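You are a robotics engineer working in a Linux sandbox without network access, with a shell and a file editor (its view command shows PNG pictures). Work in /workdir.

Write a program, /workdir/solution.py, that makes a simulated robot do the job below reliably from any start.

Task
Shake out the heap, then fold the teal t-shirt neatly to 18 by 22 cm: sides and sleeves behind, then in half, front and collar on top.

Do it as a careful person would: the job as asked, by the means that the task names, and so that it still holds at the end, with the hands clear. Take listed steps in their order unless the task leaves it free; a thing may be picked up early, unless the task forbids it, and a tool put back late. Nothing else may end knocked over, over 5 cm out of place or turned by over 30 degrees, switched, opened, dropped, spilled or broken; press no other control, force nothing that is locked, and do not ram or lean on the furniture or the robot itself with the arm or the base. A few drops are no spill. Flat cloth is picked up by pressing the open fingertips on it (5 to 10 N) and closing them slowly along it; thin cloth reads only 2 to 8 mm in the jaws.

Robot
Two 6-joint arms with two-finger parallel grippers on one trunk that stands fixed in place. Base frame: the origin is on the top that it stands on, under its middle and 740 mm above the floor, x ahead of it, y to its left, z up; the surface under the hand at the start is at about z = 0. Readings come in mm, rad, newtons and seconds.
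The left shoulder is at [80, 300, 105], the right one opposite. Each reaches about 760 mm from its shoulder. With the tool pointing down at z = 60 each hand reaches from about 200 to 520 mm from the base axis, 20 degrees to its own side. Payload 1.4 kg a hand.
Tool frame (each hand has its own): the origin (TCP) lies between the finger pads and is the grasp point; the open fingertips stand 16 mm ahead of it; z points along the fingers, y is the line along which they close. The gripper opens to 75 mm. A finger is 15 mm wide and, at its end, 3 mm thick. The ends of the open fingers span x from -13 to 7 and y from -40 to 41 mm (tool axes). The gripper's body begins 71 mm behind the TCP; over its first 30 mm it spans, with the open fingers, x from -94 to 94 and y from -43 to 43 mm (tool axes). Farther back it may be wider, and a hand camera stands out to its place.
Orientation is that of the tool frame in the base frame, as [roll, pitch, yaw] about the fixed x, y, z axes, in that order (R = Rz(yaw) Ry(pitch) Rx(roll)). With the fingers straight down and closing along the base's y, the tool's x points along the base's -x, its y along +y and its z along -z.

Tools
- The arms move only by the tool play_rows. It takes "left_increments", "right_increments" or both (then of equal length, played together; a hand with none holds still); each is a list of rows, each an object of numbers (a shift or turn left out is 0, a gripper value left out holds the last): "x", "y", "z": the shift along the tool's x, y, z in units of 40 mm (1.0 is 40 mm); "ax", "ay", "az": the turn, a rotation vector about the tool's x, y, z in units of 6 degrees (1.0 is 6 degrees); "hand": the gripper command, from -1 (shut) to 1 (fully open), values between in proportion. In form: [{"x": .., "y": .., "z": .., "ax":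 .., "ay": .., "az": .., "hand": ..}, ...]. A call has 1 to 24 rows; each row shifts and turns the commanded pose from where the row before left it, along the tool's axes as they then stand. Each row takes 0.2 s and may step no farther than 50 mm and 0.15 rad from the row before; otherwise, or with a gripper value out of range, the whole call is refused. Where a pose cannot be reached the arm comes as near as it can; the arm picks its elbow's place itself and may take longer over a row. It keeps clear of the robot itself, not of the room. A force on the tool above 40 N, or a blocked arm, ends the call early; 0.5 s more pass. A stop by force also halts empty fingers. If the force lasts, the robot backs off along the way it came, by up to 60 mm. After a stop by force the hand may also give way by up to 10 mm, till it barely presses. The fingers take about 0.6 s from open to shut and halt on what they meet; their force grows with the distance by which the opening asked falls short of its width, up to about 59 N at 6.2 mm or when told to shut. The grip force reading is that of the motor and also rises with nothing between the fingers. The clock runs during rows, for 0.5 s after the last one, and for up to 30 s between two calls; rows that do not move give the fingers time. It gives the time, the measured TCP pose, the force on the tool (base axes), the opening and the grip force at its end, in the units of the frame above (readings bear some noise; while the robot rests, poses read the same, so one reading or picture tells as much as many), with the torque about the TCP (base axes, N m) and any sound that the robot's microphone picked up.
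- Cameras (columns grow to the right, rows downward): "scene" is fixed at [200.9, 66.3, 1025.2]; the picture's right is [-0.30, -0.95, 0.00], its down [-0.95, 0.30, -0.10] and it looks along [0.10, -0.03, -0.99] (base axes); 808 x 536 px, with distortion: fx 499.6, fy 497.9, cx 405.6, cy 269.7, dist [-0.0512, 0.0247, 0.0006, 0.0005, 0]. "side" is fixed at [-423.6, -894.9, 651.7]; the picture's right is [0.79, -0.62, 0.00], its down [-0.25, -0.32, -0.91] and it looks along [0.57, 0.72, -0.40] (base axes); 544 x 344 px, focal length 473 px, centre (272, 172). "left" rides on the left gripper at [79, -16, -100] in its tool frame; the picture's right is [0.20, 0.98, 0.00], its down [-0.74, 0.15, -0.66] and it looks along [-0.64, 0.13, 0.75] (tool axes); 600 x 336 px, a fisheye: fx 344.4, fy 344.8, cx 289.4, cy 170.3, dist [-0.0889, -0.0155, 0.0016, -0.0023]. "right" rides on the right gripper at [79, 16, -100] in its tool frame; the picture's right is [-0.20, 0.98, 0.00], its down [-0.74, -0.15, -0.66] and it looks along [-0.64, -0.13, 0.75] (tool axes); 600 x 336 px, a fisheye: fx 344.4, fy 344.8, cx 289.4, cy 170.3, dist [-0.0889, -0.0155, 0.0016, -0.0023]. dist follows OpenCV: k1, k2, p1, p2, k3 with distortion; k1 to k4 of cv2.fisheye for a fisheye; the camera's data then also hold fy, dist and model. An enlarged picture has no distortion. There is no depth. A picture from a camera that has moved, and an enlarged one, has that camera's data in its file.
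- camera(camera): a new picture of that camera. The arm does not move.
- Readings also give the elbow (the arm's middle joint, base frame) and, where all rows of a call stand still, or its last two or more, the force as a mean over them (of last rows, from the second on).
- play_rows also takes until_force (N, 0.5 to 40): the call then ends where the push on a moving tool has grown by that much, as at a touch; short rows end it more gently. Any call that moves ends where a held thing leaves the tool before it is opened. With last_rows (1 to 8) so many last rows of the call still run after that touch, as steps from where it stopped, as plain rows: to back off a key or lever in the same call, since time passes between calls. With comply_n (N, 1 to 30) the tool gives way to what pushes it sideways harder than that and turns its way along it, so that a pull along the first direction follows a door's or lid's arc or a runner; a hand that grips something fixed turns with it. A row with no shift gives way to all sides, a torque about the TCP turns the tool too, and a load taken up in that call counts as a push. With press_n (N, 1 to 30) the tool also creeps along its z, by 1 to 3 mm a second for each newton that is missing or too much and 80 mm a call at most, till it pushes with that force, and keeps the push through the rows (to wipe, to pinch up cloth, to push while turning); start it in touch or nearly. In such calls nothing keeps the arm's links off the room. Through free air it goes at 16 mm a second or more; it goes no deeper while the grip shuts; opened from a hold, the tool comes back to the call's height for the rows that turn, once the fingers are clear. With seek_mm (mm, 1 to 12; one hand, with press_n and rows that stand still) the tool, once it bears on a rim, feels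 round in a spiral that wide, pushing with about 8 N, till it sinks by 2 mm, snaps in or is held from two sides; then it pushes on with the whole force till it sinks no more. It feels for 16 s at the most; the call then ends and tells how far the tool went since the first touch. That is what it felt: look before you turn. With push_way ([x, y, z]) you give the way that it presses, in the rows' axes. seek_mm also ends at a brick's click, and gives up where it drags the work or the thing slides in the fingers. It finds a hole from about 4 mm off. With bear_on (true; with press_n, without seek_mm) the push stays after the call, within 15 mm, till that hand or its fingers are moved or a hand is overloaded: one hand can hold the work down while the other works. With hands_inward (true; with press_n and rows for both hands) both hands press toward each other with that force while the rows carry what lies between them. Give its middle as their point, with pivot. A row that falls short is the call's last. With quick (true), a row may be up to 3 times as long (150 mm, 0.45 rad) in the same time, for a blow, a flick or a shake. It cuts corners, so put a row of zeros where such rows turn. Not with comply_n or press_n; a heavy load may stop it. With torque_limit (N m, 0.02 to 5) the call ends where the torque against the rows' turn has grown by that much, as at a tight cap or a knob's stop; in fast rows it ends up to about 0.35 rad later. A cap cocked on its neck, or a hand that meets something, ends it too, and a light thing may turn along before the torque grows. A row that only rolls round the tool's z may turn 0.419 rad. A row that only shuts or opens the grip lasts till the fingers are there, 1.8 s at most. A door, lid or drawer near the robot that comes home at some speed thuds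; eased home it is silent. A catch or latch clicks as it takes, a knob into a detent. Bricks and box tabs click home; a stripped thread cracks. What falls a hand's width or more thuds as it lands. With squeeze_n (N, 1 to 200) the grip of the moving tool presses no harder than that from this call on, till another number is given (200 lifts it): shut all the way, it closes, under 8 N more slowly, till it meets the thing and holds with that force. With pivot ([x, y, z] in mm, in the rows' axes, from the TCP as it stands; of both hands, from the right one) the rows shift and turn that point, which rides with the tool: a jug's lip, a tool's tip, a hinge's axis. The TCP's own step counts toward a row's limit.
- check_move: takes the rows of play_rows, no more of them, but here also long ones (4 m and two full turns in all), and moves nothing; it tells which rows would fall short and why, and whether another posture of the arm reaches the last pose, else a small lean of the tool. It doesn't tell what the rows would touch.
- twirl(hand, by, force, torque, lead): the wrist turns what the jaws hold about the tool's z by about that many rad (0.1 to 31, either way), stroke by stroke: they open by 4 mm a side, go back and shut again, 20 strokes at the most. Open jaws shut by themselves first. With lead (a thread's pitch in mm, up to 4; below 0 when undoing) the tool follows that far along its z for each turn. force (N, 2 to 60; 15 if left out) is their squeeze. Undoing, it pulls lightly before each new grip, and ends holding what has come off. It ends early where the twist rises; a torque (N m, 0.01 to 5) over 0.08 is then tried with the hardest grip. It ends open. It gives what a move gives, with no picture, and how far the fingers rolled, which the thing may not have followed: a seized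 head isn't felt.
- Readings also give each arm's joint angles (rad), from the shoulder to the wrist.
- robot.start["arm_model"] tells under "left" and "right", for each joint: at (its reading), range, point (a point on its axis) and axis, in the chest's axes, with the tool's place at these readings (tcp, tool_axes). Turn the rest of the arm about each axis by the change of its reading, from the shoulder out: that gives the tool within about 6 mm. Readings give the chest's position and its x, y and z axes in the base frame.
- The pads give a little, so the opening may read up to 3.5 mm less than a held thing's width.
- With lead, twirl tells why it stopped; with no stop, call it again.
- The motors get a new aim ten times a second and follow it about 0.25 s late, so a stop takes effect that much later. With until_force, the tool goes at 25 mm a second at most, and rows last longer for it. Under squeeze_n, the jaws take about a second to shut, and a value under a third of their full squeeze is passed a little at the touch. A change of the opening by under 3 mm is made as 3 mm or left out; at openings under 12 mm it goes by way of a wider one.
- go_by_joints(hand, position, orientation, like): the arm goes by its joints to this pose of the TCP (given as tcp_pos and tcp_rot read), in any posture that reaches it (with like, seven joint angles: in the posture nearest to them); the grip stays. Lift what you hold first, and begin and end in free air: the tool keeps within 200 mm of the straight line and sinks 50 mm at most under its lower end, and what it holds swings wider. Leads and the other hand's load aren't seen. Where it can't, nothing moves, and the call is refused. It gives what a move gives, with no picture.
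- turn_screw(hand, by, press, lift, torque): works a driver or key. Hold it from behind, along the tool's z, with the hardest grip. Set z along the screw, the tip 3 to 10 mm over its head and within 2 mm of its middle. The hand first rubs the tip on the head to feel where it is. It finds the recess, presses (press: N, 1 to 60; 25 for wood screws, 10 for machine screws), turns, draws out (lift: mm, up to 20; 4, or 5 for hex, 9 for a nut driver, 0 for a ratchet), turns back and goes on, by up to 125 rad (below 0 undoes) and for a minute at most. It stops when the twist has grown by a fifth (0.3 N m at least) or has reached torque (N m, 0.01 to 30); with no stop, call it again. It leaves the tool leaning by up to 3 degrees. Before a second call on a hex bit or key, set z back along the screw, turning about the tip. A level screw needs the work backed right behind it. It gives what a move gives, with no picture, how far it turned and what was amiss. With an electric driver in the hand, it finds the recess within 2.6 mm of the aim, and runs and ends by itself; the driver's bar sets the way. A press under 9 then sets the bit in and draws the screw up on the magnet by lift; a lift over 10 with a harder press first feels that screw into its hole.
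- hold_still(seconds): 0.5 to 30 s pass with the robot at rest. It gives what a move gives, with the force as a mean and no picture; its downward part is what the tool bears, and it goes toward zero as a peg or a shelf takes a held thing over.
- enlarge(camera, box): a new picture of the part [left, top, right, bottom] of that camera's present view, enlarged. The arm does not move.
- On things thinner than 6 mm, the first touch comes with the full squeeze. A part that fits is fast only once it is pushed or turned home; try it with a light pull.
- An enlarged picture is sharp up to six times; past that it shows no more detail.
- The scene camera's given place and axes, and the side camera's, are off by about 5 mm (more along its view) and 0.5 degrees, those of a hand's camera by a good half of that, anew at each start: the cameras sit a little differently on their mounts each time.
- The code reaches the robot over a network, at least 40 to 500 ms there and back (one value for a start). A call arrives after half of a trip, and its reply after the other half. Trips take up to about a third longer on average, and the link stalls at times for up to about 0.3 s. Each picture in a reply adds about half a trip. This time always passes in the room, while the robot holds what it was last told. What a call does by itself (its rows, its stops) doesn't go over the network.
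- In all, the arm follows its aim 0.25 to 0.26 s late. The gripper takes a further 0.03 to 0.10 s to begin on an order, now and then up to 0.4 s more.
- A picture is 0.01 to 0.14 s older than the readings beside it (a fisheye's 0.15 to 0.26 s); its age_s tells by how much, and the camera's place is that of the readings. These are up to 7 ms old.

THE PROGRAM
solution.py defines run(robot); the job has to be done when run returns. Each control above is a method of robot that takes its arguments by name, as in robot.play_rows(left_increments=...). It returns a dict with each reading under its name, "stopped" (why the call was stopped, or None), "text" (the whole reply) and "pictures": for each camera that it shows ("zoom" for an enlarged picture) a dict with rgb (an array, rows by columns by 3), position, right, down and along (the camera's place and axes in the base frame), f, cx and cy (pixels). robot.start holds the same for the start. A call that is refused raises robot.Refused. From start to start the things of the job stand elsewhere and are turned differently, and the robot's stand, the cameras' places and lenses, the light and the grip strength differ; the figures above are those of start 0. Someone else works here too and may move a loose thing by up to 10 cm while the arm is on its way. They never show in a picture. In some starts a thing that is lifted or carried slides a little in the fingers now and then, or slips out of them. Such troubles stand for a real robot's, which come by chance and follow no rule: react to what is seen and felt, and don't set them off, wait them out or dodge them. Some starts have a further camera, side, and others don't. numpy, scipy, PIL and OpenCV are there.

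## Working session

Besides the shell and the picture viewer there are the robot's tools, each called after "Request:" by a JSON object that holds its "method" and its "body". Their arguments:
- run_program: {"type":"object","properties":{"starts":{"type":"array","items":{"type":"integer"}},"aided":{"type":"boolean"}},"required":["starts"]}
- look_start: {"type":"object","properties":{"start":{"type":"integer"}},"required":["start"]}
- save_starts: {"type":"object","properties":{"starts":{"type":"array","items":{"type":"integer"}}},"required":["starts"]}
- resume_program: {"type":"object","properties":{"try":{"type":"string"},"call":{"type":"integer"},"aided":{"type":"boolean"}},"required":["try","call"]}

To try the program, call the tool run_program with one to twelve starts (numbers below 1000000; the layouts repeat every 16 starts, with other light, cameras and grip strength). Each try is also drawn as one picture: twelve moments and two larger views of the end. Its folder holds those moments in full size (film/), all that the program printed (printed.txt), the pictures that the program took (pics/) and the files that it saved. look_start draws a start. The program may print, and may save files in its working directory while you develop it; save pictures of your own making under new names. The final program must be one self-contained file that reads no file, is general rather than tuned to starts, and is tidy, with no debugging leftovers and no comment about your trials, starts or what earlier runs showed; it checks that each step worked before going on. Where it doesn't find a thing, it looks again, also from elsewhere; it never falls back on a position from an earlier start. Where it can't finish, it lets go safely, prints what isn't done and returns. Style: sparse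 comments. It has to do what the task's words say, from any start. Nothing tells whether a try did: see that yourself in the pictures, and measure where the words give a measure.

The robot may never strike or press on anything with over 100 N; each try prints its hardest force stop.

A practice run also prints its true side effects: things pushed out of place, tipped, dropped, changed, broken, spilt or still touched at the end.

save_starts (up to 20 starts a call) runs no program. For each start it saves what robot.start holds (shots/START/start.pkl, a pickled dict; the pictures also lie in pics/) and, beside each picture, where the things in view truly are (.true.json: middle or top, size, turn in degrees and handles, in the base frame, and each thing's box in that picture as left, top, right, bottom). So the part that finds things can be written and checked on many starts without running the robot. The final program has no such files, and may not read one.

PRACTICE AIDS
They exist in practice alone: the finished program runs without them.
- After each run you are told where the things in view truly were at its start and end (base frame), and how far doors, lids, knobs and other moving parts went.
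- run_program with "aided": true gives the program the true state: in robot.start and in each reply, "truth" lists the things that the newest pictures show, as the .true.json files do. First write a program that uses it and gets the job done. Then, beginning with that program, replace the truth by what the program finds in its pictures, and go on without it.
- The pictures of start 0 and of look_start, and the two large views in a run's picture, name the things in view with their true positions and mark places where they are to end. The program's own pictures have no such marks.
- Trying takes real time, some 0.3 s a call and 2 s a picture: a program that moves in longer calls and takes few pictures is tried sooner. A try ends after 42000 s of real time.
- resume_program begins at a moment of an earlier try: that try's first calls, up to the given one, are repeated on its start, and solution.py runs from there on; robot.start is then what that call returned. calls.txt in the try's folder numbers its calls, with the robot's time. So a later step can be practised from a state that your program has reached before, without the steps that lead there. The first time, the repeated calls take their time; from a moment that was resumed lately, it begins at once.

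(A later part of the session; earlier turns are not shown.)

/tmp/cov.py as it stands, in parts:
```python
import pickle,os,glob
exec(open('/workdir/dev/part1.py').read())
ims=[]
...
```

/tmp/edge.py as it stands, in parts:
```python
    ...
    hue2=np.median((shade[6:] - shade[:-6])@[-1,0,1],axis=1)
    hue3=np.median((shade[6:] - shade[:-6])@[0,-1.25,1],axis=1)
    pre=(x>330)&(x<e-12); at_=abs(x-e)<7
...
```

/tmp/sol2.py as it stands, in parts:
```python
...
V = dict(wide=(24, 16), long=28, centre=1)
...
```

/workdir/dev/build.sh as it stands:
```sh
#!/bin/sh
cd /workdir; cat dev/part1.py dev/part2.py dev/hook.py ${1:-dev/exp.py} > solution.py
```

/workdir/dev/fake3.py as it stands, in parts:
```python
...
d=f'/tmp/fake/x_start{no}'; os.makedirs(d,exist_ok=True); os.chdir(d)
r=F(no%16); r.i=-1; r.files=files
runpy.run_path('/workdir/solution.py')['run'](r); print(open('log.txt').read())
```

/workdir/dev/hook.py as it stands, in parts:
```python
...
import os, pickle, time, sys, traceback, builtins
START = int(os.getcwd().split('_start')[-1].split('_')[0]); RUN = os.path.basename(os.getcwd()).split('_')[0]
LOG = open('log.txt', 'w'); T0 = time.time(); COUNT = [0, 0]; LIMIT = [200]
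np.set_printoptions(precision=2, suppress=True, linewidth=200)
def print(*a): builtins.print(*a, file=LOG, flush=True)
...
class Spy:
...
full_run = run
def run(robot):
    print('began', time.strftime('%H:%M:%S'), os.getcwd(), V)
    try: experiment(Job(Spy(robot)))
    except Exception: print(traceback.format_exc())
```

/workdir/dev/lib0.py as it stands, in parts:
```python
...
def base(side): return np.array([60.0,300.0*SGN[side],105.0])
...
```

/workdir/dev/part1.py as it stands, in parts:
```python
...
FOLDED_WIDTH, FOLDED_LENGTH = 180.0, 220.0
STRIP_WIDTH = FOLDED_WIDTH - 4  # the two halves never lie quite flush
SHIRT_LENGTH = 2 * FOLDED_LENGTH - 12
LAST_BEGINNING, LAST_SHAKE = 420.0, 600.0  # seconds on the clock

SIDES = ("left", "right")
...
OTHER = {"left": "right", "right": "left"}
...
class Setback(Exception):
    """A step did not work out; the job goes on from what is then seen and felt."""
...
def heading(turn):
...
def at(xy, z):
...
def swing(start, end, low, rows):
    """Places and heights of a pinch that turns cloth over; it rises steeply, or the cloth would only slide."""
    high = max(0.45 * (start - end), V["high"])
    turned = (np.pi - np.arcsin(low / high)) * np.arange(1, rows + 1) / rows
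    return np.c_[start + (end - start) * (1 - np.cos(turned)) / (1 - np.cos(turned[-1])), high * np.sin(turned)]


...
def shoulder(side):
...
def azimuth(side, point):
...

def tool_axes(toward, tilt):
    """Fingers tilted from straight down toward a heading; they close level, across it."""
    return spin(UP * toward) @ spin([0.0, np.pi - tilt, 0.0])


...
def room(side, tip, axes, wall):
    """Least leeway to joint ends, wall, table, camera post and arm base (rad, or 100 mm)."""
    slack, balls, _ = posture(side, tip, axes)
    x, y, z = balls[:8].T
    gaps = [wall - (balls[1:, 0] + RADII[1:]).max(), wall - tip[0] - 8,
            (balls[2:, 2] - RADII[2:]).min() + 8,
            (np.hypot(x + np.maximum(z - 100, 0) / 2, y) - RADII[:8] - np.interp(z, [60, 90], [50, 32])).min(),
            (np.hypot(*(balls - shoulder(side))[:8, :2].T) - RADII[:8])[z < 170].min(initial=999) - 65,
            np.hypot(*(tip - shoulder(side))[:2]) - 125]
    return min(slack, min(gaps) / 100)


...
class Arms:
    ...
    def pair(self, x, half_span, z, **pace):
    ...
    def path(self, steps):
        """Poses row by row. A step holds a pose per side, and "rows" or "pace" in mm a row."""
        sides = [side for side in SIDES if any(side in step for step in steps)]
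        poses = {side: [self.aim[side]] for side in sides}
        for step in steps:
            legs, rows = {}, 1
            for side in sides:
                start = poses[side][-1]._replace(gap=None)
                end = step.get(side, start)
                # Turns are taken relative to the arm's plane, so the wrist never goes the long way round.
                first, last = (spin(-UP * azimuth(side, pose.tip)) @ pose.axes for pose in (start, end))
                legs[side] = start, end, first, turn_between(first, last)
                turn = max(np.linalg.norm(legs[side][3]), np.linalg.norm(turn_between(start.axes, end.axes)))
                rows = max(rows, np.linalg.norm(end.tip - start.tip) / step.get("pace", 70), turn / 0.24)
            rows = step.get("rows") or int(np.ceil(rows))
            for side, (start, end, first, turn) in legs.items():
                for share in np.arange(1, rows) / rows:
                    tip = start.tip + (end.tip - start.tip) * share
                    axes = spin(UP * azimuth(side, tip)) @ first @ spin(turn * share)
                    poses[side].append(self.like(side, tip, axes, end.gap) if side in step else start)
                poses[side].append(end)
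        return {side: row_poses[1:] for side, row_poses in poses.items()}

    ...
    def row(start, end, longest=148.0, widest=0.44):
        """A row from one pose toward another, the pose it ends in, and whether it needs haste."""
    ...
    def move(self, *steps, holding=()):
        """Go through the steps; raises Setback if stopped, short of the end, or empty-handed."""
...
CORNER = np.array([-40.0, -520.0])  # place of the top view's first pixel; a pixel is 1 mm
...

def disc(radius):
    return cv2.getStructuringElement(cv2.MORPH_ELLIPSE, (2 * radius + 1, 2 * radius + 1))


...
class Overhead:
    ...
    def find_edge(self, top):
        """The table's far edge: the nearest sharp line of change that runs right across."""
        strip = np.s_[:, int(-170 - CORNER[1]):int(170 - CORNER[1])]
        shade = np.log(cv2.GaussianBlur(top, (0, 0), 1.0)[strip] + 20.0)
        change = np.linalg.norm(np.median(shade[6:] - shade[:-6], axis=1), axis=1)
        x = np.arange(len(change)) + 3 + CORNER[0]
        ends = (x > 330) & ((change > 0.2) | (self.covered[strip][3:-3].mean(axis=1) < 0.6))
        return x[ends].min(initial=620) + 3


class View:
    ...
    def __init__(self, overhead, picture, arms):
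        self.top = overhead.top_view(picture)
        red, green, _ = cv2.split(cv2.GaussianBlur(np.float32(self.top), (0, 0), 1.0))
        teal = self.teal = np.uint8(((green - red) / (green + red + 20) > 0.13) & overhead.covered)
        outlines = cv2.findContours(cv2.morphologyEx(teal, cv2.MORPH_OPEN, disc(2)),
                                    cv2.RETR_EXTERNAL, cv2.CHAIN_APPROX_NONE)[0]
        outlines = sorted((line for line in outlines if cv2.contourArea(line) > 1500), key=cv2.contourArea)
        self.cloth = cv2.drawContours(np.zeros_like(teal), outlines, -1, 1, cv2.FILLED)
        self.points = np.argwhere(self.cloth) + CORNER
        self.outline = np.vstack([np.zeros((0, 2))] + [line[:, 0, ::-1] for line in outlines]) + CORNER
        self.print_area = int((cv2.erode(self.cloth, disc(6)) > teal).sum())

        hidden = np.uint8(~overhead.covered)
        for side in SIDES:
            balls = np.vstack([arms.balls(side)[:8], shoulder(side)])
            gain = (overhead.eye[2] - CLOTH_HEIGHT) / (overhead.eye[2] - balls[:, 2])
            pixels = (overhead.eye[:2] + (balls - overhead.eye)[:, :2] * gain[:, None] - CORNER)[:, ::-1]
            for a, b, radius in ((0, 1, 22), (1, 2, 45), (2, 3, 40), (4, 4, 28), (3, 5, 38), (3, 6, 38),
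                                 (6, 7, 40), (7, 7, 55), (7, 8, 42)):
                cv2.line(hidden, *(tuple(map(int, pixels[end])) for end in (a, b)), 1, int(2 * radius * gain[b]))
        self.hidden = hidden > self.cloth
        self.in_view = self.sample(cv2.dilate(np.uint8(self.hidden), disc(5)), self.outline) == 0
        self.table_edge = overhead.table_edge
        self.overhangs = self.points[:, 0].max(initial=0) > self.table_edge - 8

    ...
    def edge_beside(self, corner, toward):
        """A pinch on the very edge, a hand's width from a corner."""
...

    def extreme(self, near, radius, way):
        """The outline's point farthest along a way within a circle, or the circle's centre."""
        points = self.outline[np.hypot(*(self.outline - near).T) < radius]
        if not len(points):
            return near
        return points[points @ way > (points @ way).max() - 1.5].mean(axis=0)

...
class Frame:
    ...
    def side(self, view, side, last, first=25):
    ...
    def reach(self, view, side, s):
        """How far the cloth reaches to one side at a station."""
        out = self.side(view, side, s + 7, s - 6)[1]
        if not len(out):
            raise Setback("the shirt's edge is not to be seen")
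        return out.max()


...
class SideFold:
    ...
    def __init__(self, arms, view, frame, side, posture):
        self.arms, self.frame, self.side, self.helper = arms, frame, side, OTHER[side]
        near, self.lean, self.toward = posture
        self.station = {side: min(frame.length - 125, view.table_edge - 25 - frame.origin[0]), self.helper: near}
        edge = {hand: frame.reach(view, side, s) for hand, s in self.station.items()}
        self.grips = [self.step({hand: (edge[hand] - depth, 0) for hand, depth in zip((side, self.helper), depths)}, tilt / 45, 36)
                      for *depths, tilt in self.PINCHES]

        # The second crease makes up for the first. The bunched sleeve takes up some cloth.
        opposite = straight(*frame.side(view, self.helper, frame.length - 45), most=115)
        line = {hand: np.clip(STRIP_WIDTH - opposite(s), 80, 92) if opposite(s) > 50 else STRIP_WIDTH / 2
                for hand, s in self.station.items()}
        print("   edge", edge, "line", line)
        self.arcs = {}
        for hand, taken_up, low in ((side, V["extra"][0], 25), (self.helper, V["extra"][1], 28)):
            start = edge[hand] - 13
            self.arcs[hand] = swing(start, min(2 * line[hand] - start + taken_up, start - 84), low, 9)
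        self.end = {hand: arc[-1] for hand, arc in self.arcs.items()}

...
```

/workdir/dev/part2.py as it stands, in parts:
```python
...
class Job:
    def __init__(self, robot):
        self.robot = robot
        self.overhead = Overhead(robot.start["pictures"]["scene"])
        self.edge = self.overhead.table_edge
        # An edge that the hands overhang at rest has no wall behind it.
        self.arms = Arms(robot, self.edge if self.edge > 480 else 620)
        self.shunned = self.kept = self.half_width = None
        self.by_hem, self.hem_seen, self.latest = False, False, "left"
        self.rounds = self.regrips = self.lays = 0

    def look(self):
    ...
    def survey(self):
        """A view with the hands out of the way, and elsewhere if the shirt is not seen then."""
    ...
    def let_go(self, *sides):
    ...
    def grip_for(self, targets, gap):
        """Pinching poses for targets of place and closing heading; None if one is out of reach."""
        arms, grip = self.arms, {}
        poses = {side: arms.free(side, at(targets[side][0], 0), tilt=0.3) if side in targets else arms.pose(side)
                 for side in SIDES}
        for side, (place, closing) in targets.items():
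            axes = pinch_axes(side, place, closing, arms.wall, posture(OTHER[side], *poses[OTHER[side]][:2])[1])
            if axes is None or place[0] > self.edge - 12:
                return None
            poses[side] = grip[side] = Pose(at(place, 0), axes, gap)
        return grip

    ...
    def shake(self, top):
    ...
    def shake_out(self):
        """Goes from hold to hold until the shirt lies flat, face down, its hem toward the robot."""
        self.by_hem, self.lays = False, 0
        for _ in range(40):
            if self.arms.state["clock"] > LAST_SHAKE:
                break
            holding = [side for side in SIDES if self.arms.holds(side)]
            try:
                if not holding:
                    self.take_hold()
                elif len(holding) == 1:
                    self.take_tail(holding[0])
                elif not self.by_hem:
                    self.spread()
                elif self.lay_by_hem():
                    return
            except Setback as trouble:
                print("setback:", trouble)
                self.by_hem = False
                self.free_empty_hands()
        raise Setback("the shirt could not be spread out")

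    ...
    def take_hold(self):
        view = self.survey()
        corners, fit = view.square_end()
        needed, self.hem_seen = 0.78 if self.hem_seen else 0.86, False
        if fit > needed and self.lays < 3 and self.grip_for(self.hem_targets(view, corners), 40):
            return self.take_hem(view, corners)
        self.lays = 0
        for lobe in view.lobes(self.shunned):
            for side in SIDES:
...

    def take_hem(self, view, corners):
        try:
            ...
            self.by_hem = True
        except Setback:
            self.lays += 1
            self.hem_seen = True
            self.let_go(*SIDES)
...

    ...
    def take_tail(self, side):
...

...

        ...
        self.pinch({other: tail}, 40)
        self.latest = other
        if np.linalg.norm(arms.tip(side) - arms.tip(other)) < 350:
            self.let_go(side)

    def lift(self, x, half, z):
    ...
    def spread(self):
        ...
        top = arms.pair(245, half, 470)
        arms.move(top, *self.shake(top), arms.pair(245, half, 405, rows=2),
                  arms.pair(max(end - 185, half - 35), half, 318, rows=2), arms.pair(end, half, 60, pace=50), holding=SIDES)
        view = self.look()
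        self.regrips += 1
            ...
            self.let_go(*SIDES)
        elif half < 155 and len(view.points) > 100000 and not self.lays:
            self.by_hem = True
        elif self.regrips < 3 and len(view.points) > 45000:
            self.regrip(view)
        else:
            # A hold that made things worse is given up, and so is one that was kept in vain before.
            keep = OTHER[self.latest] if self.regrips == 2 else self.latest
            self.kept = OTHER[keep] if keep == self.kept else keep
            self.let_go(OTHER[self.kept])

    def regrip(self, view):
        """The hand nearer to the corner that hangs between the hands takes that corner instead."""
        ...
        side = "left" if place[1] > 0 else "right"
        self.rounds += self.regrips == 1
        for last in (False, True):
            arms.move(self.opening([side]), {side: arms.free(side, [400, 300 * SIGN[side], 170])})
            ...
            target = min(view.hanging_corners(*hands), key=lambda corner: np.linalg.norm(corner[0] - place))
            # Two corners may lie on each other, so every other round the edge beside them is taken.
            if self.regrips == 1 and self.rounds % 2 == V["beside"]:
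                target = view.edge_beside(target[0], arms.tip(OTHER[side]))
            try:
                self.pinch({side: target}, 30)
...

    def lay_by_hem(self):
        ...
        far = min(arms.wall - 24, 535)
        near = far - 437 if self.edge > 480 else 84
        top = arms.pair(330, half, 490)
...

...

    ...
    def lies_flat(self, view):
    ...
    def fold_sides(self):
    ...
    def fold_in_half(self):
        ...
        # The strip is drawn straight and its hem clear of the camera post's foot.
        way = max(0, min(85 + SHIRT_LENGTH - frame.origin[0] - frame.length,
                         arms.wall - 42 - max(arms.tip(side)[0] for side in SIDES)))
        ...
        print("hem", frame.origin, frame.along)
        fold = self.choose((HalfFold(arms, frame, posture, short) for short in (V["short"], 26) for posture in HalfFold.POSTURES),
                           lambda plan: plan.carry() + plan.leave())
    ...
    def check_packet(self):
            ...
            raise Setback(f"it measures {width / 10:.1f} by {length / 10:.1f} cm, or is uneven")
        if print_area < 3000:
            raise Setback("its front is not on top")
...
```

```bash
cd /workdir; python3 - <<'E'
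import re
def sub(s,a,b):
    assert s.count(a)==1,(s.count(a),a); return s.replace(a,b)
p=open('dev/part1.py').read()
p=sub(p,"STRIP_WIDTH = FOLDED_WIDTH - 4 ","STRIP_WIDTH = FOLDED_WIDTH - 6 ")
p=sub(p,"420.0, 600.0","450.0, 620.0")
p=sub(p,'V["high"]','64')
p=sub(p,'''        """The table's far edge: the nearest sharp line of change that runs right across."""''',
'''        """The table's far edge: the nearest sharp line right across, or a change of hue just before it."""''')
p=sub(p,'''        shade = np.log(cv2.GaussianBlur(top, (0, 0), 1.0)[strip] + 20.0)
        change = np.linalg.norm(np.median(shade[6:] - shade[:-6], axis=1), axis=1)
        x = np.arange(len(change)) + 3 + CORNER[0]
        ends = (x > 330) & ((change > 0.2) | (self.covered[strip][3:-3].mean(axis=1) < 0.6))
        return x[ends].min(initial=620) + 3
''','''        shade = np.log(cv2.GaussianBlur(np.float32(top), (0, 0), 1.0)[strip] + 20)
        change = shade[6:] - shade[:-6]
        x = np.arange(len(change)) + 3 + CORNER[0]
        sharp = np.linalg.norm(np.median(change, axis=1), axis=1) > 0.18
        end = x[(x > 330) & (sharp | (self.covered[strip][3:-3].mean(axis=1) < 0.6))].min(initial=620)
        tinted = abs(np.median(change @ [0, -1.15, 1], axis=1)) > 0.026
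        return x[tinted & (x > end - 60)].min(initial=end) + 3
''')
p=sub(p,'''                for share in np.arange(1, rows) / rows:
                    tip = start.tip + (end.tip - start.tip) * share
''','''                nearest = min(175, radius(side, start.tip), radius(side, end.tip))
                for share in np.arange(1, rows) / rows:
                    tip = start.tip + (end.tip - start.tip) * share
                    tip += max(0, nearest - radius(side, tip)) * at(heading(azimuth(side, tip)), 0)
''')
p=sub(p,'''def tool_axes(toward, tilt):''','''def radius(side, point):
    return np.hypot(*(point - shoulder(side))[:2])


def tool_axes(toward, tilt):''')
p=sub(p,"np.hypot(*(tip - shoulder(side))[:2]) - 125]","radius(side, tip) - 125]")
p=sub(p,'''def disc(radius):
    return cv2.getStructuringElement(cv2.MORPH_ELLIPSE, (2 * radius + 1, 2 * radius + 1))''','''def disc(size):
    return cv2.getStructuringElement(cv2.MORPH_ELLIPSE, (2 * size + 1, 2 * size + 1))''')
p=sub(p,"for a, b, radius in","for a, b, size in"); p=sub(p,"int(2 * radius * gain[b])","int(2 * size * gain[b])")
p=sub(p,"def extreme(self, near, radius, way)","def extreme(self, near, within, way)"); p=sub(p,".T) < radius]",".T) < within]")
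p=sub(p,'''        """Poses row by row. A step holds a pose per side, and "rows" or "pace" in mm a row."""''',
'''        """Poses row by row, round the arm's base. A step holds a pose per side, and "rows" or "pace" in mm a row."""''')
p=re.sub(r'    def edge_beside\(.*?\n\n','',p,flags=re.S,count=1)
p=sub(p,'''        """How far the cloth reaches to one side at a station."""
        out = self.side(view, side, s + 7, s - 6)[1]
        if not len(out):
            raise Setback("the shirt's edge is not to be seen")
        return out.max()
''','''        """How far the cloth reaches to one side at a station, or beside it where that is hidden."""
        for span in (6, 18, 36, 72):
            out = self.side(view, side, s + span + 1, s - span)[1]
            if len(out):
                return out.max()
        raise Setback("the shirt's edge is not to be seen")
''')
p=sub(p,'((side, V["extra"][0], 25), (self.helper, V["extra"][1], 28))','((side, 40, 25), (self.helper, 13, 28))')
p=sub(p,"start - 84)","start - 90)")
open('dev/part1.py','w').write(p)

p=open('dev/part2.py').read()
p=sub(p,"self.shunned = self.kept = self.half_width = None","self.shunned = self.stale = self.half_width = None")
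p=sub(p,"self.rounds = self.regrips = self.lays = 0","self.regrips = self.hem_tries = 0")
p=sub(p,"if axes is None or place[0] > self.edge - 12:","if axes is None or not 105 < place[0] < self.edge - 12:")
p=sub(p,"        self.by_hem, self.lays = False, 0\n","        self.by_hem, self.hem_tries = False, 0\n")
p=sub(p,"self.lays < 3 and","self.hem_tries < 3 and")
p=sub(p,"        self.lays = 0\n","        self.hem_tries = 0\n")
p=sub(p,"            self.lays += 1\n            self.hem_seen","            self.hem_tries += 1\n            self.hem_seen")
p=sub(p,"        self.lays += 1\n","        self.hem_tries += 1\n")
p=sub(p,"and not self.lays:","and not self.hem_tries:")
p=sub(p,'''        self.latest = other
        if np.linalg.norm(arms.tip(side) - arms.tip(other)) < 350:
            self.let_go(side)
''','''        self.latest, stale, self.stale = other, self.stale, None
        if side == stale or np.linalg.norm(arms.tip(side) - arms.tip(other)) < 350:
            self.let_go(side)
''')
p=sub(p,'''        arms.move(top, *self.shake(top), arms.pair(245, half, 405, rows=2),
                  arms.pair(max(end - 185, half - 35), half, 318, rows=2), arms.pair(end, half, 60, pace=50), holding=SIDES)
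''','''        # A hem has to land while the hands move outward; hanging corners part best on a flat slope.
        midway = 295 if self.regrips else min(295, end - 130)
        arms.move(top, *self.shake(top), arms.pair(max(210, half - 10), half, 398, rows=2),
                  arms.pair(midway, half, 215, pace=50), arms.pair(end, half, 60, pace=50), holding=SIDES)
''')
p=sub(p,'''        elif self.regrips < 3 and len(view.points) > 45000:
            self.regrip(view)
        else:
            # A hold that made things worse is given up, and so is one that was kept in vain before.
            keep = OTHER[self.latest] if self.regrips == 2 else self.latest
            self.kept = OTHER[keep] if keep == self.kept else keep
            self.let_go(OTHER[self.kept])
''','''        elif self.regrips < 3 and len(view.points) > 28000 + 14000 * self.regrips:
            self.regrip(view)
        elif self.regrips == 1:
            self.let_go(OTHER[self.latest])
        else:
            # The new hold is given up, and then the old one too.
            self.stale = OTHER[self.latest]
            self.let_go(self.latest)
''')
p=sub(p,"        self.rounds += self.regrips == 1\n","")
p=sub(p,'''            # Two corners may lie on each other, so every other round the edge beside them is taken.
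            if self.regrips == 1 and self.rounds % 2 == V["beside"]:
                target = view.edge_beside(target[0], arms.tip(OTHER[side]))
''','')
p=sub(p,"min(85 + SHIRT_LENGTH","min(100 + SHIRT_LENGTH")
p=sub(p,'for short in (V["short"], 26)','for short in (-16, -2, 12, 26)')
p=sub(p,"print_area < 3000","print_area < 2200")
open('dev/part2.py','w').write(p)

h=open('dev/hook.py').read()
h=sub(h,"START = int(os.getcwd().split('_start')[-1].split('_')[0]); RUN = os.path.basename(os.getcwd()).split('_')[0]\n","START = int((re.findall(r'_start(\\d+)', os.getcwd()) or [-1])[-1])\n")
h=sub(h,"LIMIT = [200]","LIMIT = [9999]")
h=sub(h,"os.getcwd(), V)","os.getcwd())")
h=sub(h,"experiment(Job(Spy(robot)))","experiment(Spy(robot))")
open('dev/hook.py','w').write(h)
E
cat > dev/exp.py <<'E'
def once(name, action):
    real = getattr(Job, name)
    def patched(self, *a):
        setattr(Job, name, real); return action(self, real, *a)
    setattr(Job, name, patched)
def fail(self, real, *a):
    real(self, *a); raise Setback('forced')
def experiment(robot):
    if START == 22: once('fold_in_half', fail)
    if START == 24: once('fold_sides', fail)
    if START == 28:
        real = Job.look
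        def look(self):
            view = real(self)
            if sys._getframe(1).f_code.co_name == 'lay_by_hem':
                view.print_area = 9999; Job.look = real
            return view
        Job.look = look
    LIMIT[0] = {22: 300, 24: 280}.get(START, 260)
    full_run(robot)
E
sh dev/build.sh; python3 /tmp/cov.py | awk '{printf "%s:%s ",$1,$3}'; echo; python3 dev/fake3.py 13 runs/027_start13/v*.pkl 2>&1 | cut -c1-170 | head -120
```

```text
0:538.0 1:589.0 2:399.0 3:541.0 4:589.0 5:539.0 6:588.0 7:583.0 8:590.0 9:590.0 10:541.0 11:542.0 12:588.0 13:589.0 14:586.0 15:584.0 32:538.0 33:590.0 34:397.0 35:541.0 36:587.0 37:538.0 38:589.0 39:586.0 40:588.0 41:589.0 42:538.0 43:539.0 44:587.0 45:588.0 46:588.0 47:588.0 50:400.0 66:398.0 82:397.0 98:401.0 18:398.0 19:539.0 
began 07:15:46 /tmp/fake/x_start13
#1 [1.5|0] survey l [290 410 165] e[0 0 0] F[0 0 0] o75.0 f0 t-0 | r [ 290 -410  165] e[0 0 0] F[0 0 0] o75.0 f0 t-0
#2    v01_take_hold area 25923 print 18 open 0.19 top 97.0 [[231, -157, 2], [251, -101, 1], [248, -40, 1], [296, -187, 1], [280, -114, 61]]
    pinch left [258.14 -40.1 ] closing -36 fingers [-0. -0. -1.]
#3 [4.9|1] grasp l [258 -40  85] e[0 0 0] F[0 0 0] o50.0 f0 t0
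#5 [6.7|1] grasp l [258 -40   2] e[0 0 9] F[0 0 0] o50.0 f0 t0
#6 [7.8|1] grasp l [258 -40   2] e[ 0  0 19] F[0 0 0] o4 f0 t0
#7 [12.3|1] take_tail l [ 260 -200  540] e[0 0 0] F[0 0 0] o4 f0 t0
#8 [15.6|1] take_tail l [280 310  95] e[0 0 0] F[0 0 0] o4 f0 t0
#9    v02_take_tail area 50543 print 0 open 0.19 top 97.0 [[231, -157, 2], [251, -101, 1], [248, -40, 1], [296, -187, 1], [280, -114, 61]]
    pinch right [264.51 -97.3 ] closing 170 fingers [ 0.  0. -1.]
#10 [18.2|1] grasp r [265 -97  85] e[0 0 0] F[0 0 0] o40.0 f0 t-0
#11 [19.7|1] grasp r [265 -97   2] e[0 0 9] F[0 0 0] o40.0 f0 t-0
#12 [20.8|1] grasp r [265 -97   2] e[ 0  0 19] F[0 0 0] o4 f0 t-0
#13 [23.5|1] spread l [245 215 470] e[0 0 0] F[0 0 0] o4 f0 t0 | r [ 245 -215  470] e[0 0 0] F[0 0 0] o4 f0 t-0
#14 [24.4|1] spread l [245 231 470] e[0 0 0] F[0 0 0] o4 f0 t0 | r [ 245 -231  470] e[0 0 0] F[0 0 0] o4 f0 t-0
#15 [25.3|1] spread l [245 247 470] e[0 0 0] F[0 0 0] o4 f0 t0 | r [ 245 -247  470] e[0 0 0] F[0 0 0] o4 f0 t-0
#16 [29.4|1] spread l [470 237  60] e[0 0 0] F[0 0 0] o4 f0 t0 | r [ 470 -237   60] e[0 0 0] F[0 0 0] o4 f0 t0
#17    v03_spread area 54441 print 13 open 0.19 top 97.0 [[231, -157, 2], [251, -101, 1], [248, -40, 1], [296, -187, 1], [280, -114, 61]]
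fit 0.7351301 236.99999999999994
#18 [31.2|2] regrip r [ 400 -300  170] e[0 0 0] F[0 0 0] o60.0 f0 t0
#19    v04_regrip area 54301 print 0 open 0.19 top 97.0 [[231, -157, 2], [251, -101, 1], [248, -40, 1], [296, -187, 1], [280, -114, 61]]
    pinch right [353.31 -72.44] closing 124 fingers [ 0.  0. -1.]
#20 [33.0|2] grasp r [353 -72  85] e[0 0 0] F[0 0 0] o30.0 f0 t-0
#21 [34.5|2] grasp r [353 -72   2] e[0 0 9] F[0 0 0] o30.0 f0 t-0
#22 [35.6|2] grasp r [353 -72   2] e[ 0  0 19] F[0 0 0] o4 f0 t-0
#23 [38.3|2] spread l [245 176 470] e[0 0 0] F[0 0 0] o4 f0 t0 | r [ 245 -176  470] e[0 0 0] F[0 0 0] o4 f0 t-0
#24 [39.2|2] spread l [245 192 470] e[0 0 0] F[0 0 0] o4 f0 t0 | r [ 245 -192  470] e[0 0 0] F[0 0 0] o4 f0 t-0
#25 [40.1|2] spread l [245 208 470] e[0 0 0] F[0 0 0] o4 f0 t0 | r [ 245 -208  470] e[0 0 0] F[0 0 0] o4 f0 t-0
#26 [41.0|2] spread l [245 224 470] e[0 0 0] F[0 0 0] o4 f0 t0 | r [ 245 -224  470] e[0 0 0] F[0 0 0] o4 f0 t-0
#27 [41.9|2] spread l [245 240 470] e[0 0 0] F[0 0 0] o4 f0 t0 | r [ 245 -240  470] e[0 0 0] F[0 0 0] o4 f0 t-0
#28 [42.8|2] spread l [245 256 470] e[0 0 0] F[0 0 0] o4 f0 t0 | r [ 245 -256  470] e[0 0 0] F[0 0 0] o4 f0 t-0
#29 [46.9|2] spread l [470 246  60] e[0 0 0] F[0 0 0] o4 f0 t0 | r [ 470 -246   60] e[0 0 0] F[0 0 0] o4 f0 t0
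#30    v05_spread area 68570 print 0 open 0.19 top 97.0 [[231, -157, 2], [251, -101, 1], [248, -40, 1], [296, -187, 1], [280, -114, 61]]
fit 0.9500959 245.87887893352257
#31 [49.1|2] let_go l [290 410 165] e[0 0 0] F[0 0 0] o75.0 f0 t0 | r [ 290 -410  165] e[0 0 0] F[0 0 0] o75.0 f0 t0
#32    v06_take_hold area 71588 print 0 open 0.19 top 97.0 [[231, -157, 2], [251, -101, 1], [248, -40, 1], [296, -187, 1], [280, -114, 61]]
    pinch left [357.82 136.67] closing 32 fingers [ 0. -0. -1.]
    pinch right [ 295.55 -112.04] closing 123 fingers [ 0.  0. -1.]
#33 [51.5|3] grasp l [358 137  85] e[0 0 0] F[0 0 0] o40.0 f0 t0 | r [ 296 -112   85] e[0 0 0] F[0 0 0] o40.0 f0 t0
#35 [53.3|3] grasp l [358 137   2] e[0 0 9] F[0 0 0] o40.0 f0 t0 | r [ 296 -112    2] e[0 0 9] F[0 0 0] o40.0 f0 t0
#36 [54.4|3] grasp l [358 137   2] e[ 0  0 19] F[0 0 0] o4 f0 t0 | r [ 296 -112    2] e[ 0  0 19] F[0 0 0] o4 f0 t0
#37 [58.1|3] lay_by_hem l [330 134 490] e[0 0 0] F[0 0 0] o4 f0 t0 | r [ 330 -134  490] e[0 0 0] F[0 0 0] o4 f0 t-0
#39 [64.5|3] lay_by_hem l [ 98 134   2] e[0 0 4] F[0 0 0] o4 f0 t0 | r [  98 -134    2] e[0 0 4] F[0 0 0] o4 f0 t0
#40    v07_lay_by_hem area 110136 print 0 open 0.19 top 97.0 [[231, -157, 2], [251, -101, 1], [248, -40, 1], [296, -187, 1], [280, -114, 61]]
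#41 [67.5|3] lay_by_hem l [290 410 165] e[0 0 0] F[0 0 0] o75.0 f0 t0 | r [ 290 -410  165] e[0 0 0] F[0 0 0] o75.0 f0 t0
#42    v08_lay_by_hem area 129915 print 0 open 0.19 top 97.0 [[231, -157, 2], [251, -101, 1], [248, -40, 1], [296, -187, 1], [280, -114, 61]]
flat? [85.88  2.98] [ 1.   -0.02] 430.2803103284041 149.26279807361453 6.749644263757219 172.7916286152068
#44    v09_fold_side area 129917 print 0 open 0.19 top 97.0 [[231, -157, 2], [251, -101, 1], [248, -40, 1], [296, -187, 1], [280, -114, 61]]
frame [85.88  2.85] [ 1.   -0.02] 430.29057131995864
   edge {'left': np.float64(197.33136812974413), 'right': np.float64(144.80482277705966)} line {'left': 87.0, 'right': 87.0}
    pinch left [394.44 189.89] closing 48 fingers [ 0.15 -0.15 -0.98]
    pinch right [133.24 138.86] closing 90 fingers [-0.29 -0.08 -0.95]
#47 [71.2|3] grasp l [394 190  60] e[0 0 0] F[0 0 0] o36.0 f0 t-1 | r [133 139  60] e[0 0 0] F[0 0 0] o36.0 f0 t2
#49 [72.8|3] grasp l [394 190   2] e[0 0 9] F[0 0 0] o36.0 f0 t-1 | r [133 139   2] e[0 0 9] F[0 0 0] o36.0 f0 t-5
#50 [73.9|3] grasp l [394 190   2] e[ 0  0 19] F[0 0 0] o4 f0 t-1 | r [133 139   2] e[ 0  0 19] F[0 0 0] o4 f0 t-5
#51 [76.4|3] fold_side l [392  27  25] e[0 0 0] F[0 0 0] o4 f0 t6 | r [132  44  28] e[0 0 0] F[0 0 0] o4 f0 t43
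#52 [79.7|3] fold_side l [290 410 165] e[0 0 0] F[0 0 0] o75.0 f0 t0 | r [ 290 -410  165] e[0 0 0] F[0 0 0] o75.0 f0 t0
#53    v10_fold_side area 100620 print 0 open 0.19 top 97.0 [[231, -157, 2], [251, -101, 1], [248, -40, 1], [296, -187, 1], [280, -114, 61]]
frame [79.17  8.63] [ 1.   -0.02] 430.0572594772694
   crease left [ 70.  72.  76.  79.  82.  85.  86.  87.  88.  88.  89.  88.  94.  97. 101. 103.]
   edge {'right': np.float64(175.0461316949099), 'left': np.float64(144.8268347641475)} line {'right': np.float64(80.0), 'left': np.float64(92.0)}
    pinch right [ 381.55 -166.13] closing 130 fingers [ 0.16  0.15 -0.98]
    pinch left [ 122.04 -128.88] closing 88 fingers [-0.29  0.09 -0.95]
#56 [82.8|3] grasp l [ 122 -129   60] e[0 0 0] F[0 0 0] o36.0 f0 t0 | r [ 382 -166   60] e[0 0 0] F[0 0 0] o36.0 f0 t1
#58 [84.4|3] grasp l [ 122 -129    2] e[0 0 9] F[0 0 0] o36.0 f0 t5 | r [ 382 -166    2] e[0 0 9] F[0 0 0] o36.0 f0 t1
#59 [85.5|3] grasp l [ 122 -129    2] e[ 0  0 19] F[0 0 0] o4 f0 t5 | r [ 382 -166    2] e[ 0  0 19] F[0 0 0] o4 f0 t1
#60 [88.0|3] fold_side l [124 -34  28] e[0 0 0] F[0 0 0] o4 f0 t-43 | r [384 -34  25] e[0 0 0] F[0 0 0] o4 f0 t-6
#61 [91.3|3] fold_side l [290 410 165] e[0 0 0] F[0 0 0] o75.0 f0 t0 | r [ 290 -410  165] e[0 0 0] F[0 0 0] o75.0 f0 t0
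#62    v11_fold_in_half area 73727 print 16 open 0.19 top 97.0 [[231, -157, 2], [251, -101, 1], [248, -40, 1], [296, -187, 1], [280, -114, 61]]
frame [80.74 16.75] [ 1.   -0.02] 427.5855427438395
   crease left [73. 80. 87. 91. 92. 94. 93. 92. 91. 91. 89. 89. 90. 91. 91.]
   crease right [94. 90. 82. 77. 87. 88. 90. 90. 90. 90. 89. 90. 90. 92. 92.]
#64    v12_take_strip area 73734 print 14 open 0.19 top 97.0 [[231, -157, 2], [251, -101, 1], [248, -40, 1], [296, -187, 1], [280, -114, 61]]
    pinch left [468.22  90.84] closing 44 fingers [ 0.38 -0.39 -0.84]
    pinch right [475.95 -65.34] closing 134 fingers [ 0.39  0.38 -0.84]
#66 [94.4|3] grasp l [468  91  60] e[0 0 0] F[0 0 0] o36.0 f0 t0 | r [476 -65  60] e[0 0 0] F[0 0 0] o36.0 f0 t-0
#68 [96.0|3] grasp l [468  91   2] e[0 0 9] F[0 0 0] o36.0 f0 t0 | r [476 -65   2] e[0 0 9] F[0 0 0] o36.0 f0 t-0
#69 [97.1|3] grasp l [468  91   2] e[ 0  0 19] F[0 0 0] o4 f0 t0 | r [476 -65   2] e[ 0  0 19] F[0 0 0] o4 f0 t-0
#70 [98.4|3] fold_in_half l [488  91  18] e[0 0 0] F[0 0 0] o4 f0 t0 | r [496 -66  18] e[0 0 0] F[0 0 0] o4 f0 t-0
#71    v13_fold_in_half area 69329 print 0 open 0.19 top 97.0 [[231, -157, 2], [251, -101, 1], [248, -40, 1], [296, -187, 1], [280, -114, 61]]
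hem [94.93 14.06] [ 1.   -0.02]
#73 [102.8|3] fold_in_half l [129  91  18] e[0 0 0] F[0 0 0] o4 f0 t15 | r [115 -64  18] e[0 0 0] F[0 0 0] o4 f0 t-15
#74 [106.1|3] fold_in_half l [290 410 165] e[0 0 0] F[0 0 0] o75.0 f0 t-0 | r [ 290 -410  165] e[0 0 0] F[0 0 0] o75.0 f0 t-0
#75    v14_check_packet area 34581 print 477 open 0.19 top 97.0 [[231, -157, 2], [251, -101, 1], [248, -40, 1], [296, -187, 1], [280, -114, 61]]
folded 199.65147399902344 228.86715698242188 0.9206090117233322 4796 72.12489168102785
The shirt is shaken out and folded.
```

```bash
cd /workdir; python3 - <<'E'
def sub(s,a,b):
    assert s.count(a)==1,(s.count(a),a); return s.replace(a,b)
p=open('dev/part1.py').read()
p=sub(p,"x[tinted & (x > end - 60)]","x[tinted & (x > end - 90) & (x < end - 9)]")
p=sub(p,"axis=1) > 0.18","axis=1) > 0.19")
open('dev/part1.py','w').write(p)
p=open('dev/part2.py').read()
p=sub(p,"near = far - 437 if self.edge > 480 else 84","near = max(far - 437, 84) if self.edge > 480 else 84")
open('dev/part2.py','w').write(p)
E
sed -i 's/\[0,-1.25,1\]/[0,-1.15,1]/' /tmp/edge.py; python3 /tmp/edge.py | awk '{printf "%s:%s/%s ",$1,$10,$11}'; echo; sh dev/build.sh; python3 /tmp/cov.py | awk '{printf "%s:%s ",$1,$3}'; echo; python3 dev/fake3.py 2 runs/027_start18/v0[1-8]*.pkl runs/027_start18/v08*.pkl 2>&1 | cut -c1-170 | grep -vE "grasp|spread l .* 470\]" | head -60
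```

```text
0:0.012/0.117 1:0.009/0.150 2:0.009/0.043 3:0.010/0.121 4:0.010/0.150 5:0.013/0.137 6:0.010/0.154 7:0.012/0.164 8:0.010/0.147 9:0.008/0.169 10:0.014/0.143 11:0.009/0.128 12:0.008/0.153 13:0.009/0.151 14:0.011/0.143 15:0.010/0.154 32:0.010/0.127 33:0.009/0.162 34:0.010/0.045 35:0.010/0.143 36:0.010/0.177 37:0.010/0.156 38:0.011/0.128 39:0.010/0.146 40:0.010/0.158 41:0.011/0.145 42:0.010/0.136 43:0.010/0.134 44:0.010/0.150 45:0.009/0.149 46:0.010/0.151 47:0.010/0.141 50:0.007/0.046 66:0.010/0.028 82:0.009/0.110 98:0.007/0.034 18:0.012/0.040 19:0.009/0.151 
0:545.0 1:595.0 2:399.0 3:547.0 4:594.0 5:547.0 6:589.0 7:589.0 8:596.0 9:591.0 10:546.0 11:547.0 12:591.0 13:591.0 14:592.0 15:590.0 32:541.0 33:595.0 34:397.0 35:546.0 36:589.0 37:541.0 38:591.0 39:593.0 40:591.0 41:595.0 42:541.0 43:545.0 44:593.0 45:591.0 46:595.0 47:591.0 50:400.0 66:398.0 82:397.0 98:408.0 18:398.0 19:545.0 
began 07:16:23 /tmp/fake/x_start2
#1 [1.5|0] survey l [290 410 165] e[0 0 0] F[0 0 0] o75.0 f0 t-0 | r [ 290 -410  165] e[0 0 0] F[0 0 0] o75.0 f0 t-0
#2    v01_take_hold area 30188 print 231 open 0.19 top 97.0 [[201, 117, 2], [168, 66, 1], [158, 7, 1], [144, 161, 1], [144, 86, 61]]
    pinch left [ 282.73 -175.63] closing -25 fingers [-0.2  -0.43 -0.88]
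#7 [11.9|1] take_tail l [ 260 -200  540] e[0 0 0] F[0 0 0] o4 f0 t-0
#8 [15.2|1] take_tail l [280 310  95] e[0 0 0] F[0 0 0] o4 f0 t0
#9    v02_take_tail area 49174 print 51 open 0.19 top 97.0 [[201, 117, 2], [168, 66, 1], [158, 7, 1], [144, 161, 1], [144, 86, 61]]
    pinch right [ 319.51 -503.91] closing 40 fingers [ 0. -0. -1.]
#16 [28.0|1] spread l [351 237  60] e[0 0 0] F[0 0 0] o4 f0 t0 | r [ 351 -237   60] e[0 0 0] F[0 0 0] o4 f0 t-0
#17    v03_spread area 57169 print 3 open 0.19 top 97.0 [[201, 117, 2], [168, 66, 1], [158, 7, 1], [144, 161, 1], [144, 86, 61]]
fit 0.5493767 237.0
#18 [29.6|1] regrip l [400 300 170] e[0 0 0] F[0 0 0] o60.0 f0 t0
#19    v04_regrip area 64488 print 0 open 0.19 top 97.0 [[201, 117, 2], [168, 66, 1], [158, 7, 1], [144, 161, 1], [144, 86, 61]]
#20 [31.0|2] regrip l [400 300 170] e[0 0 0] F[0 0 0] o60.0 f0 t0
#21    v05_regrip area 78591 print 217 open 0.19 top 97.0 [[201, 117, 2], [168, 66, 1], [158, 7, 1], [144, 161, 1], [144, 86, 61]]
setback: the place to pinch is out of reach
#22 [33.0|2] let_go l [290 410 165] e[0 0 0] F[0 0 0] o75.0 f0 t-0
#23 [37.1|2] take_tail r [260 200 540] e[0 0 0] F[0 0 0] o4 f0 t0
#24 [40.4|2] take_tail r [ 280 -310   95] e[0 0 0] F[0 0 0] o4 f0 t0
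#25    v06_take_tail area 86894 print 557 open 0.19 top 97.0 [[201, 117, 2], [168, 66, 1], [158, 7, 1], [144, 161, 1], [144, 86, 61]]
#26 [42.2|2] take_tail r [ 280 -100   50] e[0 0 0] F[0 0 0] o4 f0 t-0
#27 [44.5|2] let_go r [ 290 -410  165] e[0 0 0] F[0 0 0] o75.0 f0 t0
#28    v07_take_hold area 112263 print 0 open 0.19 top 97.0 [[201, 117, 2], [168, 66, 1], [158, 7, 1], [144, 161, 1], [144, 86, 61]]
    pinch right [ 338.57 -298.68] closing 116 fingers [ 0.  0. -1.]
#33 [53.7|2] take_tail r [260 200 540] e[0 0 0] F[0 0 0] o4 f0 t0
#34 [57.0|2] take_tail r [ 280 -310   95] e[0 0 0] F[0 0 0] o4 f0 t0
#35    v08_take_tail area 124545 print 0 open 0.19 top 97.0 [[201, 117, 2], [168, 66, 1], [158, 7, 1], [144, 161, 1], [144, 86, 61]]
#36 [58.8|3] take_tail r [ 280 -100   50] e[0 0 0] F[0 0 0] o4 f0 t-0
#37 [61.1|3] let_go r [ 290 -410  165] e[0 0 0] F[0 0 0] o75.0 f0 t0
#38    v09_take_hold area 124545 print 0 open 0.19 top 97.0 [[201, 117, 2], [168, 66, 1], [158, 7, 1], [144, 161, 1], [144, 86, 61]]
    pinch right [ 382.03 -296.96] closing 53 fingers [ 0. -0. -1.]
#43 [70.3|3] take_tail r [260 200 540] e[0 0 0] F[0 0 0] o4 f0 t-0
#44 [73.6|3] take_tail r [ 280 -310   95] e[0 0 0] F[0 0 0] o4 f0 t0
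#45    v10_take_tail area 124545 print 0 open 0.19 top 97.0 [[201, 117, 2], [168, 66, 1], [158, 7, 1], [144, 161, 1], [144, 86, 61]]
#46 [75.4|3] take_tail r [ 280 -100   50] e[0 0 0] F[0 0 0] o4 f0 t-0
#47 [77.7|3] let_go r [ 290 -410  165] e[0 0 0] F[0 0 0] o75.0 f0 t0
#48    v11_take_hold area 124545 print 0 open 0.19 top 97.0 [[201, 117, 2], [168, 66, 1], [158, 7, 1], [144, 161, 1], [144, 86, 61]]
    pinch right [ 382.03 -296.96] closing 53 fingers [ 0. -0. -1.]
#53 [86.9|4] take_tail r [260 200 540] e[0 0 0] F[0 0 0] o4 f0 t-0
#54 [90.2|4] take_tail r [ 280 -310   95] e[0 0 0] F[0 0 0] o4 f0 t-0
#55    v12_take_tail area 124545 print 0 open 0.19 top 97.0 [[201, 117, 2], [168, 66, 1], [158, 7, 1], [144, 161, 1], [144, 86, 61]]
#56 [92.0|4] take_tail r [ 280 -100   50] e[0 0 0] F[0 0 0] o4 f0 t-0
#57 [94.3|4] let_go r [ 290 -410  165] e[0 0 0] F[0 0 0] o75.0 f0 t-0
#58    v13_take_hold area 124545 print 0 open 0.19 top 97.0 [[201, 117, 2], [168, 66, 1], [158, 7, 1], [144, 161, 1], [144, 86, 61]]
    pinch right [ 382.03 -296.96] closing 53 fingers [ 0. -0. -1.]
#63 [103.5|4] take_tail r [260 200 540] e[0 0 0] F[0 0 0] o4 f0 t-0
#64 [106.8|5] take_tail r [ 280 -310   95] e[0 0 0] F[0 0 0] o4 f0 t-0
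#65    v14_take_tail area 124545 print 0 open 0.19 top 97.0 [[201, 117, 2], [168, 66, 1], [158, 7, 1], [144, 161, 1], [144, 86, 61]]
#66 [108.6|5] take_tail r [ 280 -100   50] e[0 0 0] F[0 0 0] o4 f0 t-0
#67 [110.9|5] let_go r [ 290 -410  165] e[0 0 0] F[0 0 0] o75.0 f0 t-0
#68    v15_take_hold area 124545 print 0 open 0.19 top 97.0 [[201, 117, 2], [168, 66, 1], [158, 7, 1], [144, 161, 1], [144, 86, 61]]
    pinch right [ 382.03 -296.96] closing 53 fingers [ 0. -0. -1.]
#73 [120.1|5] take_tail r [260 200 540] e[0 0 0] F[0 0 0] o4 f0 t-0
#74 [123.4|5] take_tail r [ 280 -310   95] e[0 0 0] F[0 0 0] o4 f0 t-0
#75    v16_take_tail area 124545 print 0 open 0.19 top 97.0 [[201, 117, 2], [168, 66, 1], [158, 7, 1], [144, 161, 1], [144, 86, 61]]
#76 [125.2|5] take_tail r [ 280 -100   50] e[0 0 0] F[0 0 0] o4 f0 t-0
#77 [127.5|5] let_go r [ 290 -410  165] e[0 0 0] F[0 0 0] o75.0 f0 t-0
#78    v17_take_hold area 124545 print 0 open 0.19 top 97.0 [[201, 117, 2], [168, 66, 1], [158, 7, 1], [144, 161, 1], [144, 86, 61]]
    pinch right [ 382.03 -296.96] closing 53 fingers [ 0. -0. -1.]
#83 [136.7|6] take_tail r [260 200 540] e[0 0 0] F[0 0 0] o4 f0 t-0
```

```bash
cd /workdir; sed -i 's/axis=1)) > 0.026/axis=1)) > 0.023/' dev/part1.py
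sed -i "s|^r=F(no%16); r.i=-1; r.files=files|r=F(no%16); r.i=-1; r.files=files; r.start['pictures']['scene']=pickle.load(open(files[0],'rb'))['scene']|" dev/fake3.py
cat > /tmp/e2.py <<'E'
def experiment(robot):
    job=Job(robot); job.edge=job.overhead.table_edge=399; job.arms.wall=620
    job.overhead.covered[445:]=False
    print(job.lies_flat(job.survey()))
    job.fold_sides()
    job.fold_in_half()
E
sh dev/build.sh /tmp/e2.py; python3 dev/fake3.py 13 runs/027_start13/v{08,09,10,11,12,12,13,14}*.pkl 2>&1 | cut -c1-190 | grep -v "grasp"
```

```text
began 07:16:45 /tmp/fake/x_start13
#1 [1.5|0] survey l [290 410 165] e[0 0 0] F[0 0 0] o75.0 f0 t-0 | r [ 290 -410  165] e[0 0 0] F[0 0 0] o75.0 f0 t-0
#2    v01_experiment area 100028 print 0 open 0.19 top 97.0 [[231, -157, 2], [251, -101, 1], [248, -40, 1], [296, -187, 1], [280, -114, 61]]
flat? [86.36  2.54] [ 1.   -0.01] 428.0 149.2941883847909 6.474044105548089 173.33895710006226
True
#3    v02_fold_side area 100023 print 0 open 0.19 top 97.0 [[231, -157, 2], [251, -101, 1], [248, -40, 1], [296, -187, 1], [280, -114, 61]]
frame [86.33  2.5 ] [ 1.   -0.01] 428.0
   edge {'left': np.float64(201.5782844330236), 'right': np.float64(144.94861731711234)} line {'left': 87.0, 'right': 87.0}
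    pinch left [376.13 195.92] closing 48 fingers [ 0.16 -0.15 -0.98]
    pinch right [132.82 138.95] closing 91 fingers [-0.29 -0.08 -0.95]
#10 [10.1|0] fold_side l [374  25  25] e[0 0 0] F[0 0 0] o4 f0 t6 | r [132  44  28] e[0 0 0] F[0 0 0] o4 f0 t43
#11 [13.4|0] fold_side l [290 410 165] e[0 0 0] F[0 0 0] o75.0 f0 t0 | r [ 290 -410  165] e[0 0 0] F[0 0 0] o75.0 f0 t0
#12    v03_fold_side area 78283 print 0 open 0.19 top 97.0 [[231, -157, 2], [251, -101, 1], [248, -40, 1], [296, -187, 1], [280, -114, 61]]
frame [80.46 16.31] [ 1.   -0.09] 428.0
   crease left [ 64.  69.  75.  80.  85.  89.  92.  95.  97.  99. 102. 105.]
   edge {'right': np.float64(161.8479477826752), 'left': np.float64(146.2457529982447)} line {'right': np.float64(80.0), 'left': np.float64(92.0)}
    ? arms apart (11, 'row', 9, 'balls', 5, 4)
    pinch right [ 359.04 -165.78] closing 126 fingers [ 0.17  0.14 -0.98]
    pinch left [ 113.1  -125.36] closing 83 fingers [-0.28  0.11 -0.95]
    ? arms apart (11, 'row', 2, 'balls', 5, 4)
    ? arms apart (11, 'row', 0, 'balls', 5, 4)
#19 [21.7|1] fold_side l [121 -31  28] e[0 0 0] F[0 0 0] o4 f0 t-43 | r [368 -60  25] e[0 0 0] F[0 0 0] o4 f0 t-6
#20 [25.0|1] fold_side l [290 410 165] e[0 0 0] F[0 0 0] o75.0 f0 t0 | r [ 290 -410  165] e[0 0 0] F[0 0 0] o75.0 f0 t-0
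#21    v04_fold_in_half area 56964 print 0 open 0.19 top 97.0 [[231, -157, 2], [251, -101, 1], [248, -40, 1], [296, -187, 1], [280, -114, 61]]
frame [81.16 17.28] [ 1.   -0.01] 428.0
   crease left [72. 79. 86. 90. 91. 93. 93. 91. 91. 90. 88. 89. 89.]
   crease right [93. 91. 82. 78. 87. 88. 90. 91. 90. 90. 90. 90. 91.]
#23    v05_take_strip area 56979 print 0 open 0.19 top 97.0 [[231, -157, 2], [251, -101, 1], [248, -40, 1], [296, -187, 1], [280, -114, 61]]
    pinch left [307.3   94.12] closing 44 fingers [ 0.38 -0.39 -0.84]
    pinch right [305.03 -65.13] closing 134 fingers [ 0.39  0.38 -0.84]
#30 [33.9|1] bring_collar_up l [175  96  34] e[0 0 0] F[0 0 0] o4 f0 t15 | r [173 -64  34] e[0 0 0] F[0 0 0] o4 f0 t-15
#31 [37.0|1] bring_collar_up l [290 410 165] e[0 0 0] F[0 0 0] o75.0 f0 t0 | r [ 290 -410  165] e[0 0 0] F[0 0 0] o75.0 f0 t-0
#32    v06_take_strip area 56979 print 0 open 0.19 top 97.0 [[231, -157, 2], [251, -101, 1], [248, -40, 1], [296, -187, 1], [280, -114, 61]]
    pinch left [479.63  87.99] closing 44 fingers [ 0.38 -0.39 -0.84]
    pinch right [477.44 -64.78] closing 134 fingers [ 0.39  0.38 -0.84]
#38 [43.5|1] fold_in_half l [498  88  18] e[0 0 0] F[0 0 0] o4 f0 t0 | r [496 -65  18] e[0 0 0] F[0 0 0] o4 f0 t-0
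#39    v07_fold_in_half area 53916 print 0 open 0.19 top 97.0 [[231, -157, 2], [251, -101, 1], [248, -40, 1], [296, -187, 1], [280, -114, 61]]
hem [95.21 13.12] [ 1.   -0.01]
#41 [47.9|1] fold_in_half l [118  89  18] e[0 0 0] F[0 0 0] o4 f0 t15 | r [116 -64  18] e[0 0 0] F[0 0 0] o4 f0 t-15
#42 [51.2|1] fold_in_half l [290 410 165] e[0 0 0] F[0 0 0] o75.0 f0 t0 | r [ 290 -410  165] e[0 0 0] F[0 0 0] o75.0 f0 t-0
#43    v08_check_packet area 34237 print 479 open 0.19 top 97.0 [[231, -157, 2], [251, -101, 1], [248, -40, 1], [296, -187, 1], [280, -114, 61]]
folded 200.6299591064453 228.82855224609375 0.917406351812617 4805 72.12489168102785
Traceback (most recent call last):
  File "/workdir/solution.py", line 1128, in run
    try: experiment(Spy(robot))
         ~~~~~~~~~~^^^^^^^^^^^^
  File "/workdir/solution.py", line 1135, in experiment
    job.fold_in_half()
    ~~~~~~~~~~~~~~~~^^
  File "/workdir/solution.py", line 1006, in fold_in_half
    self.check_packet()
    ~~~~~~~~~~~~~~~~~^^
  File "/workdir/solution.py", line 1014, in check_packet
    raise Setback(f"it measures {width / 10:.1f} by {length / 10:.1f} cm, or is uneven")
<run_path>.Setback: it measures 20.1 by 22.9 cm, or is uneven
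```

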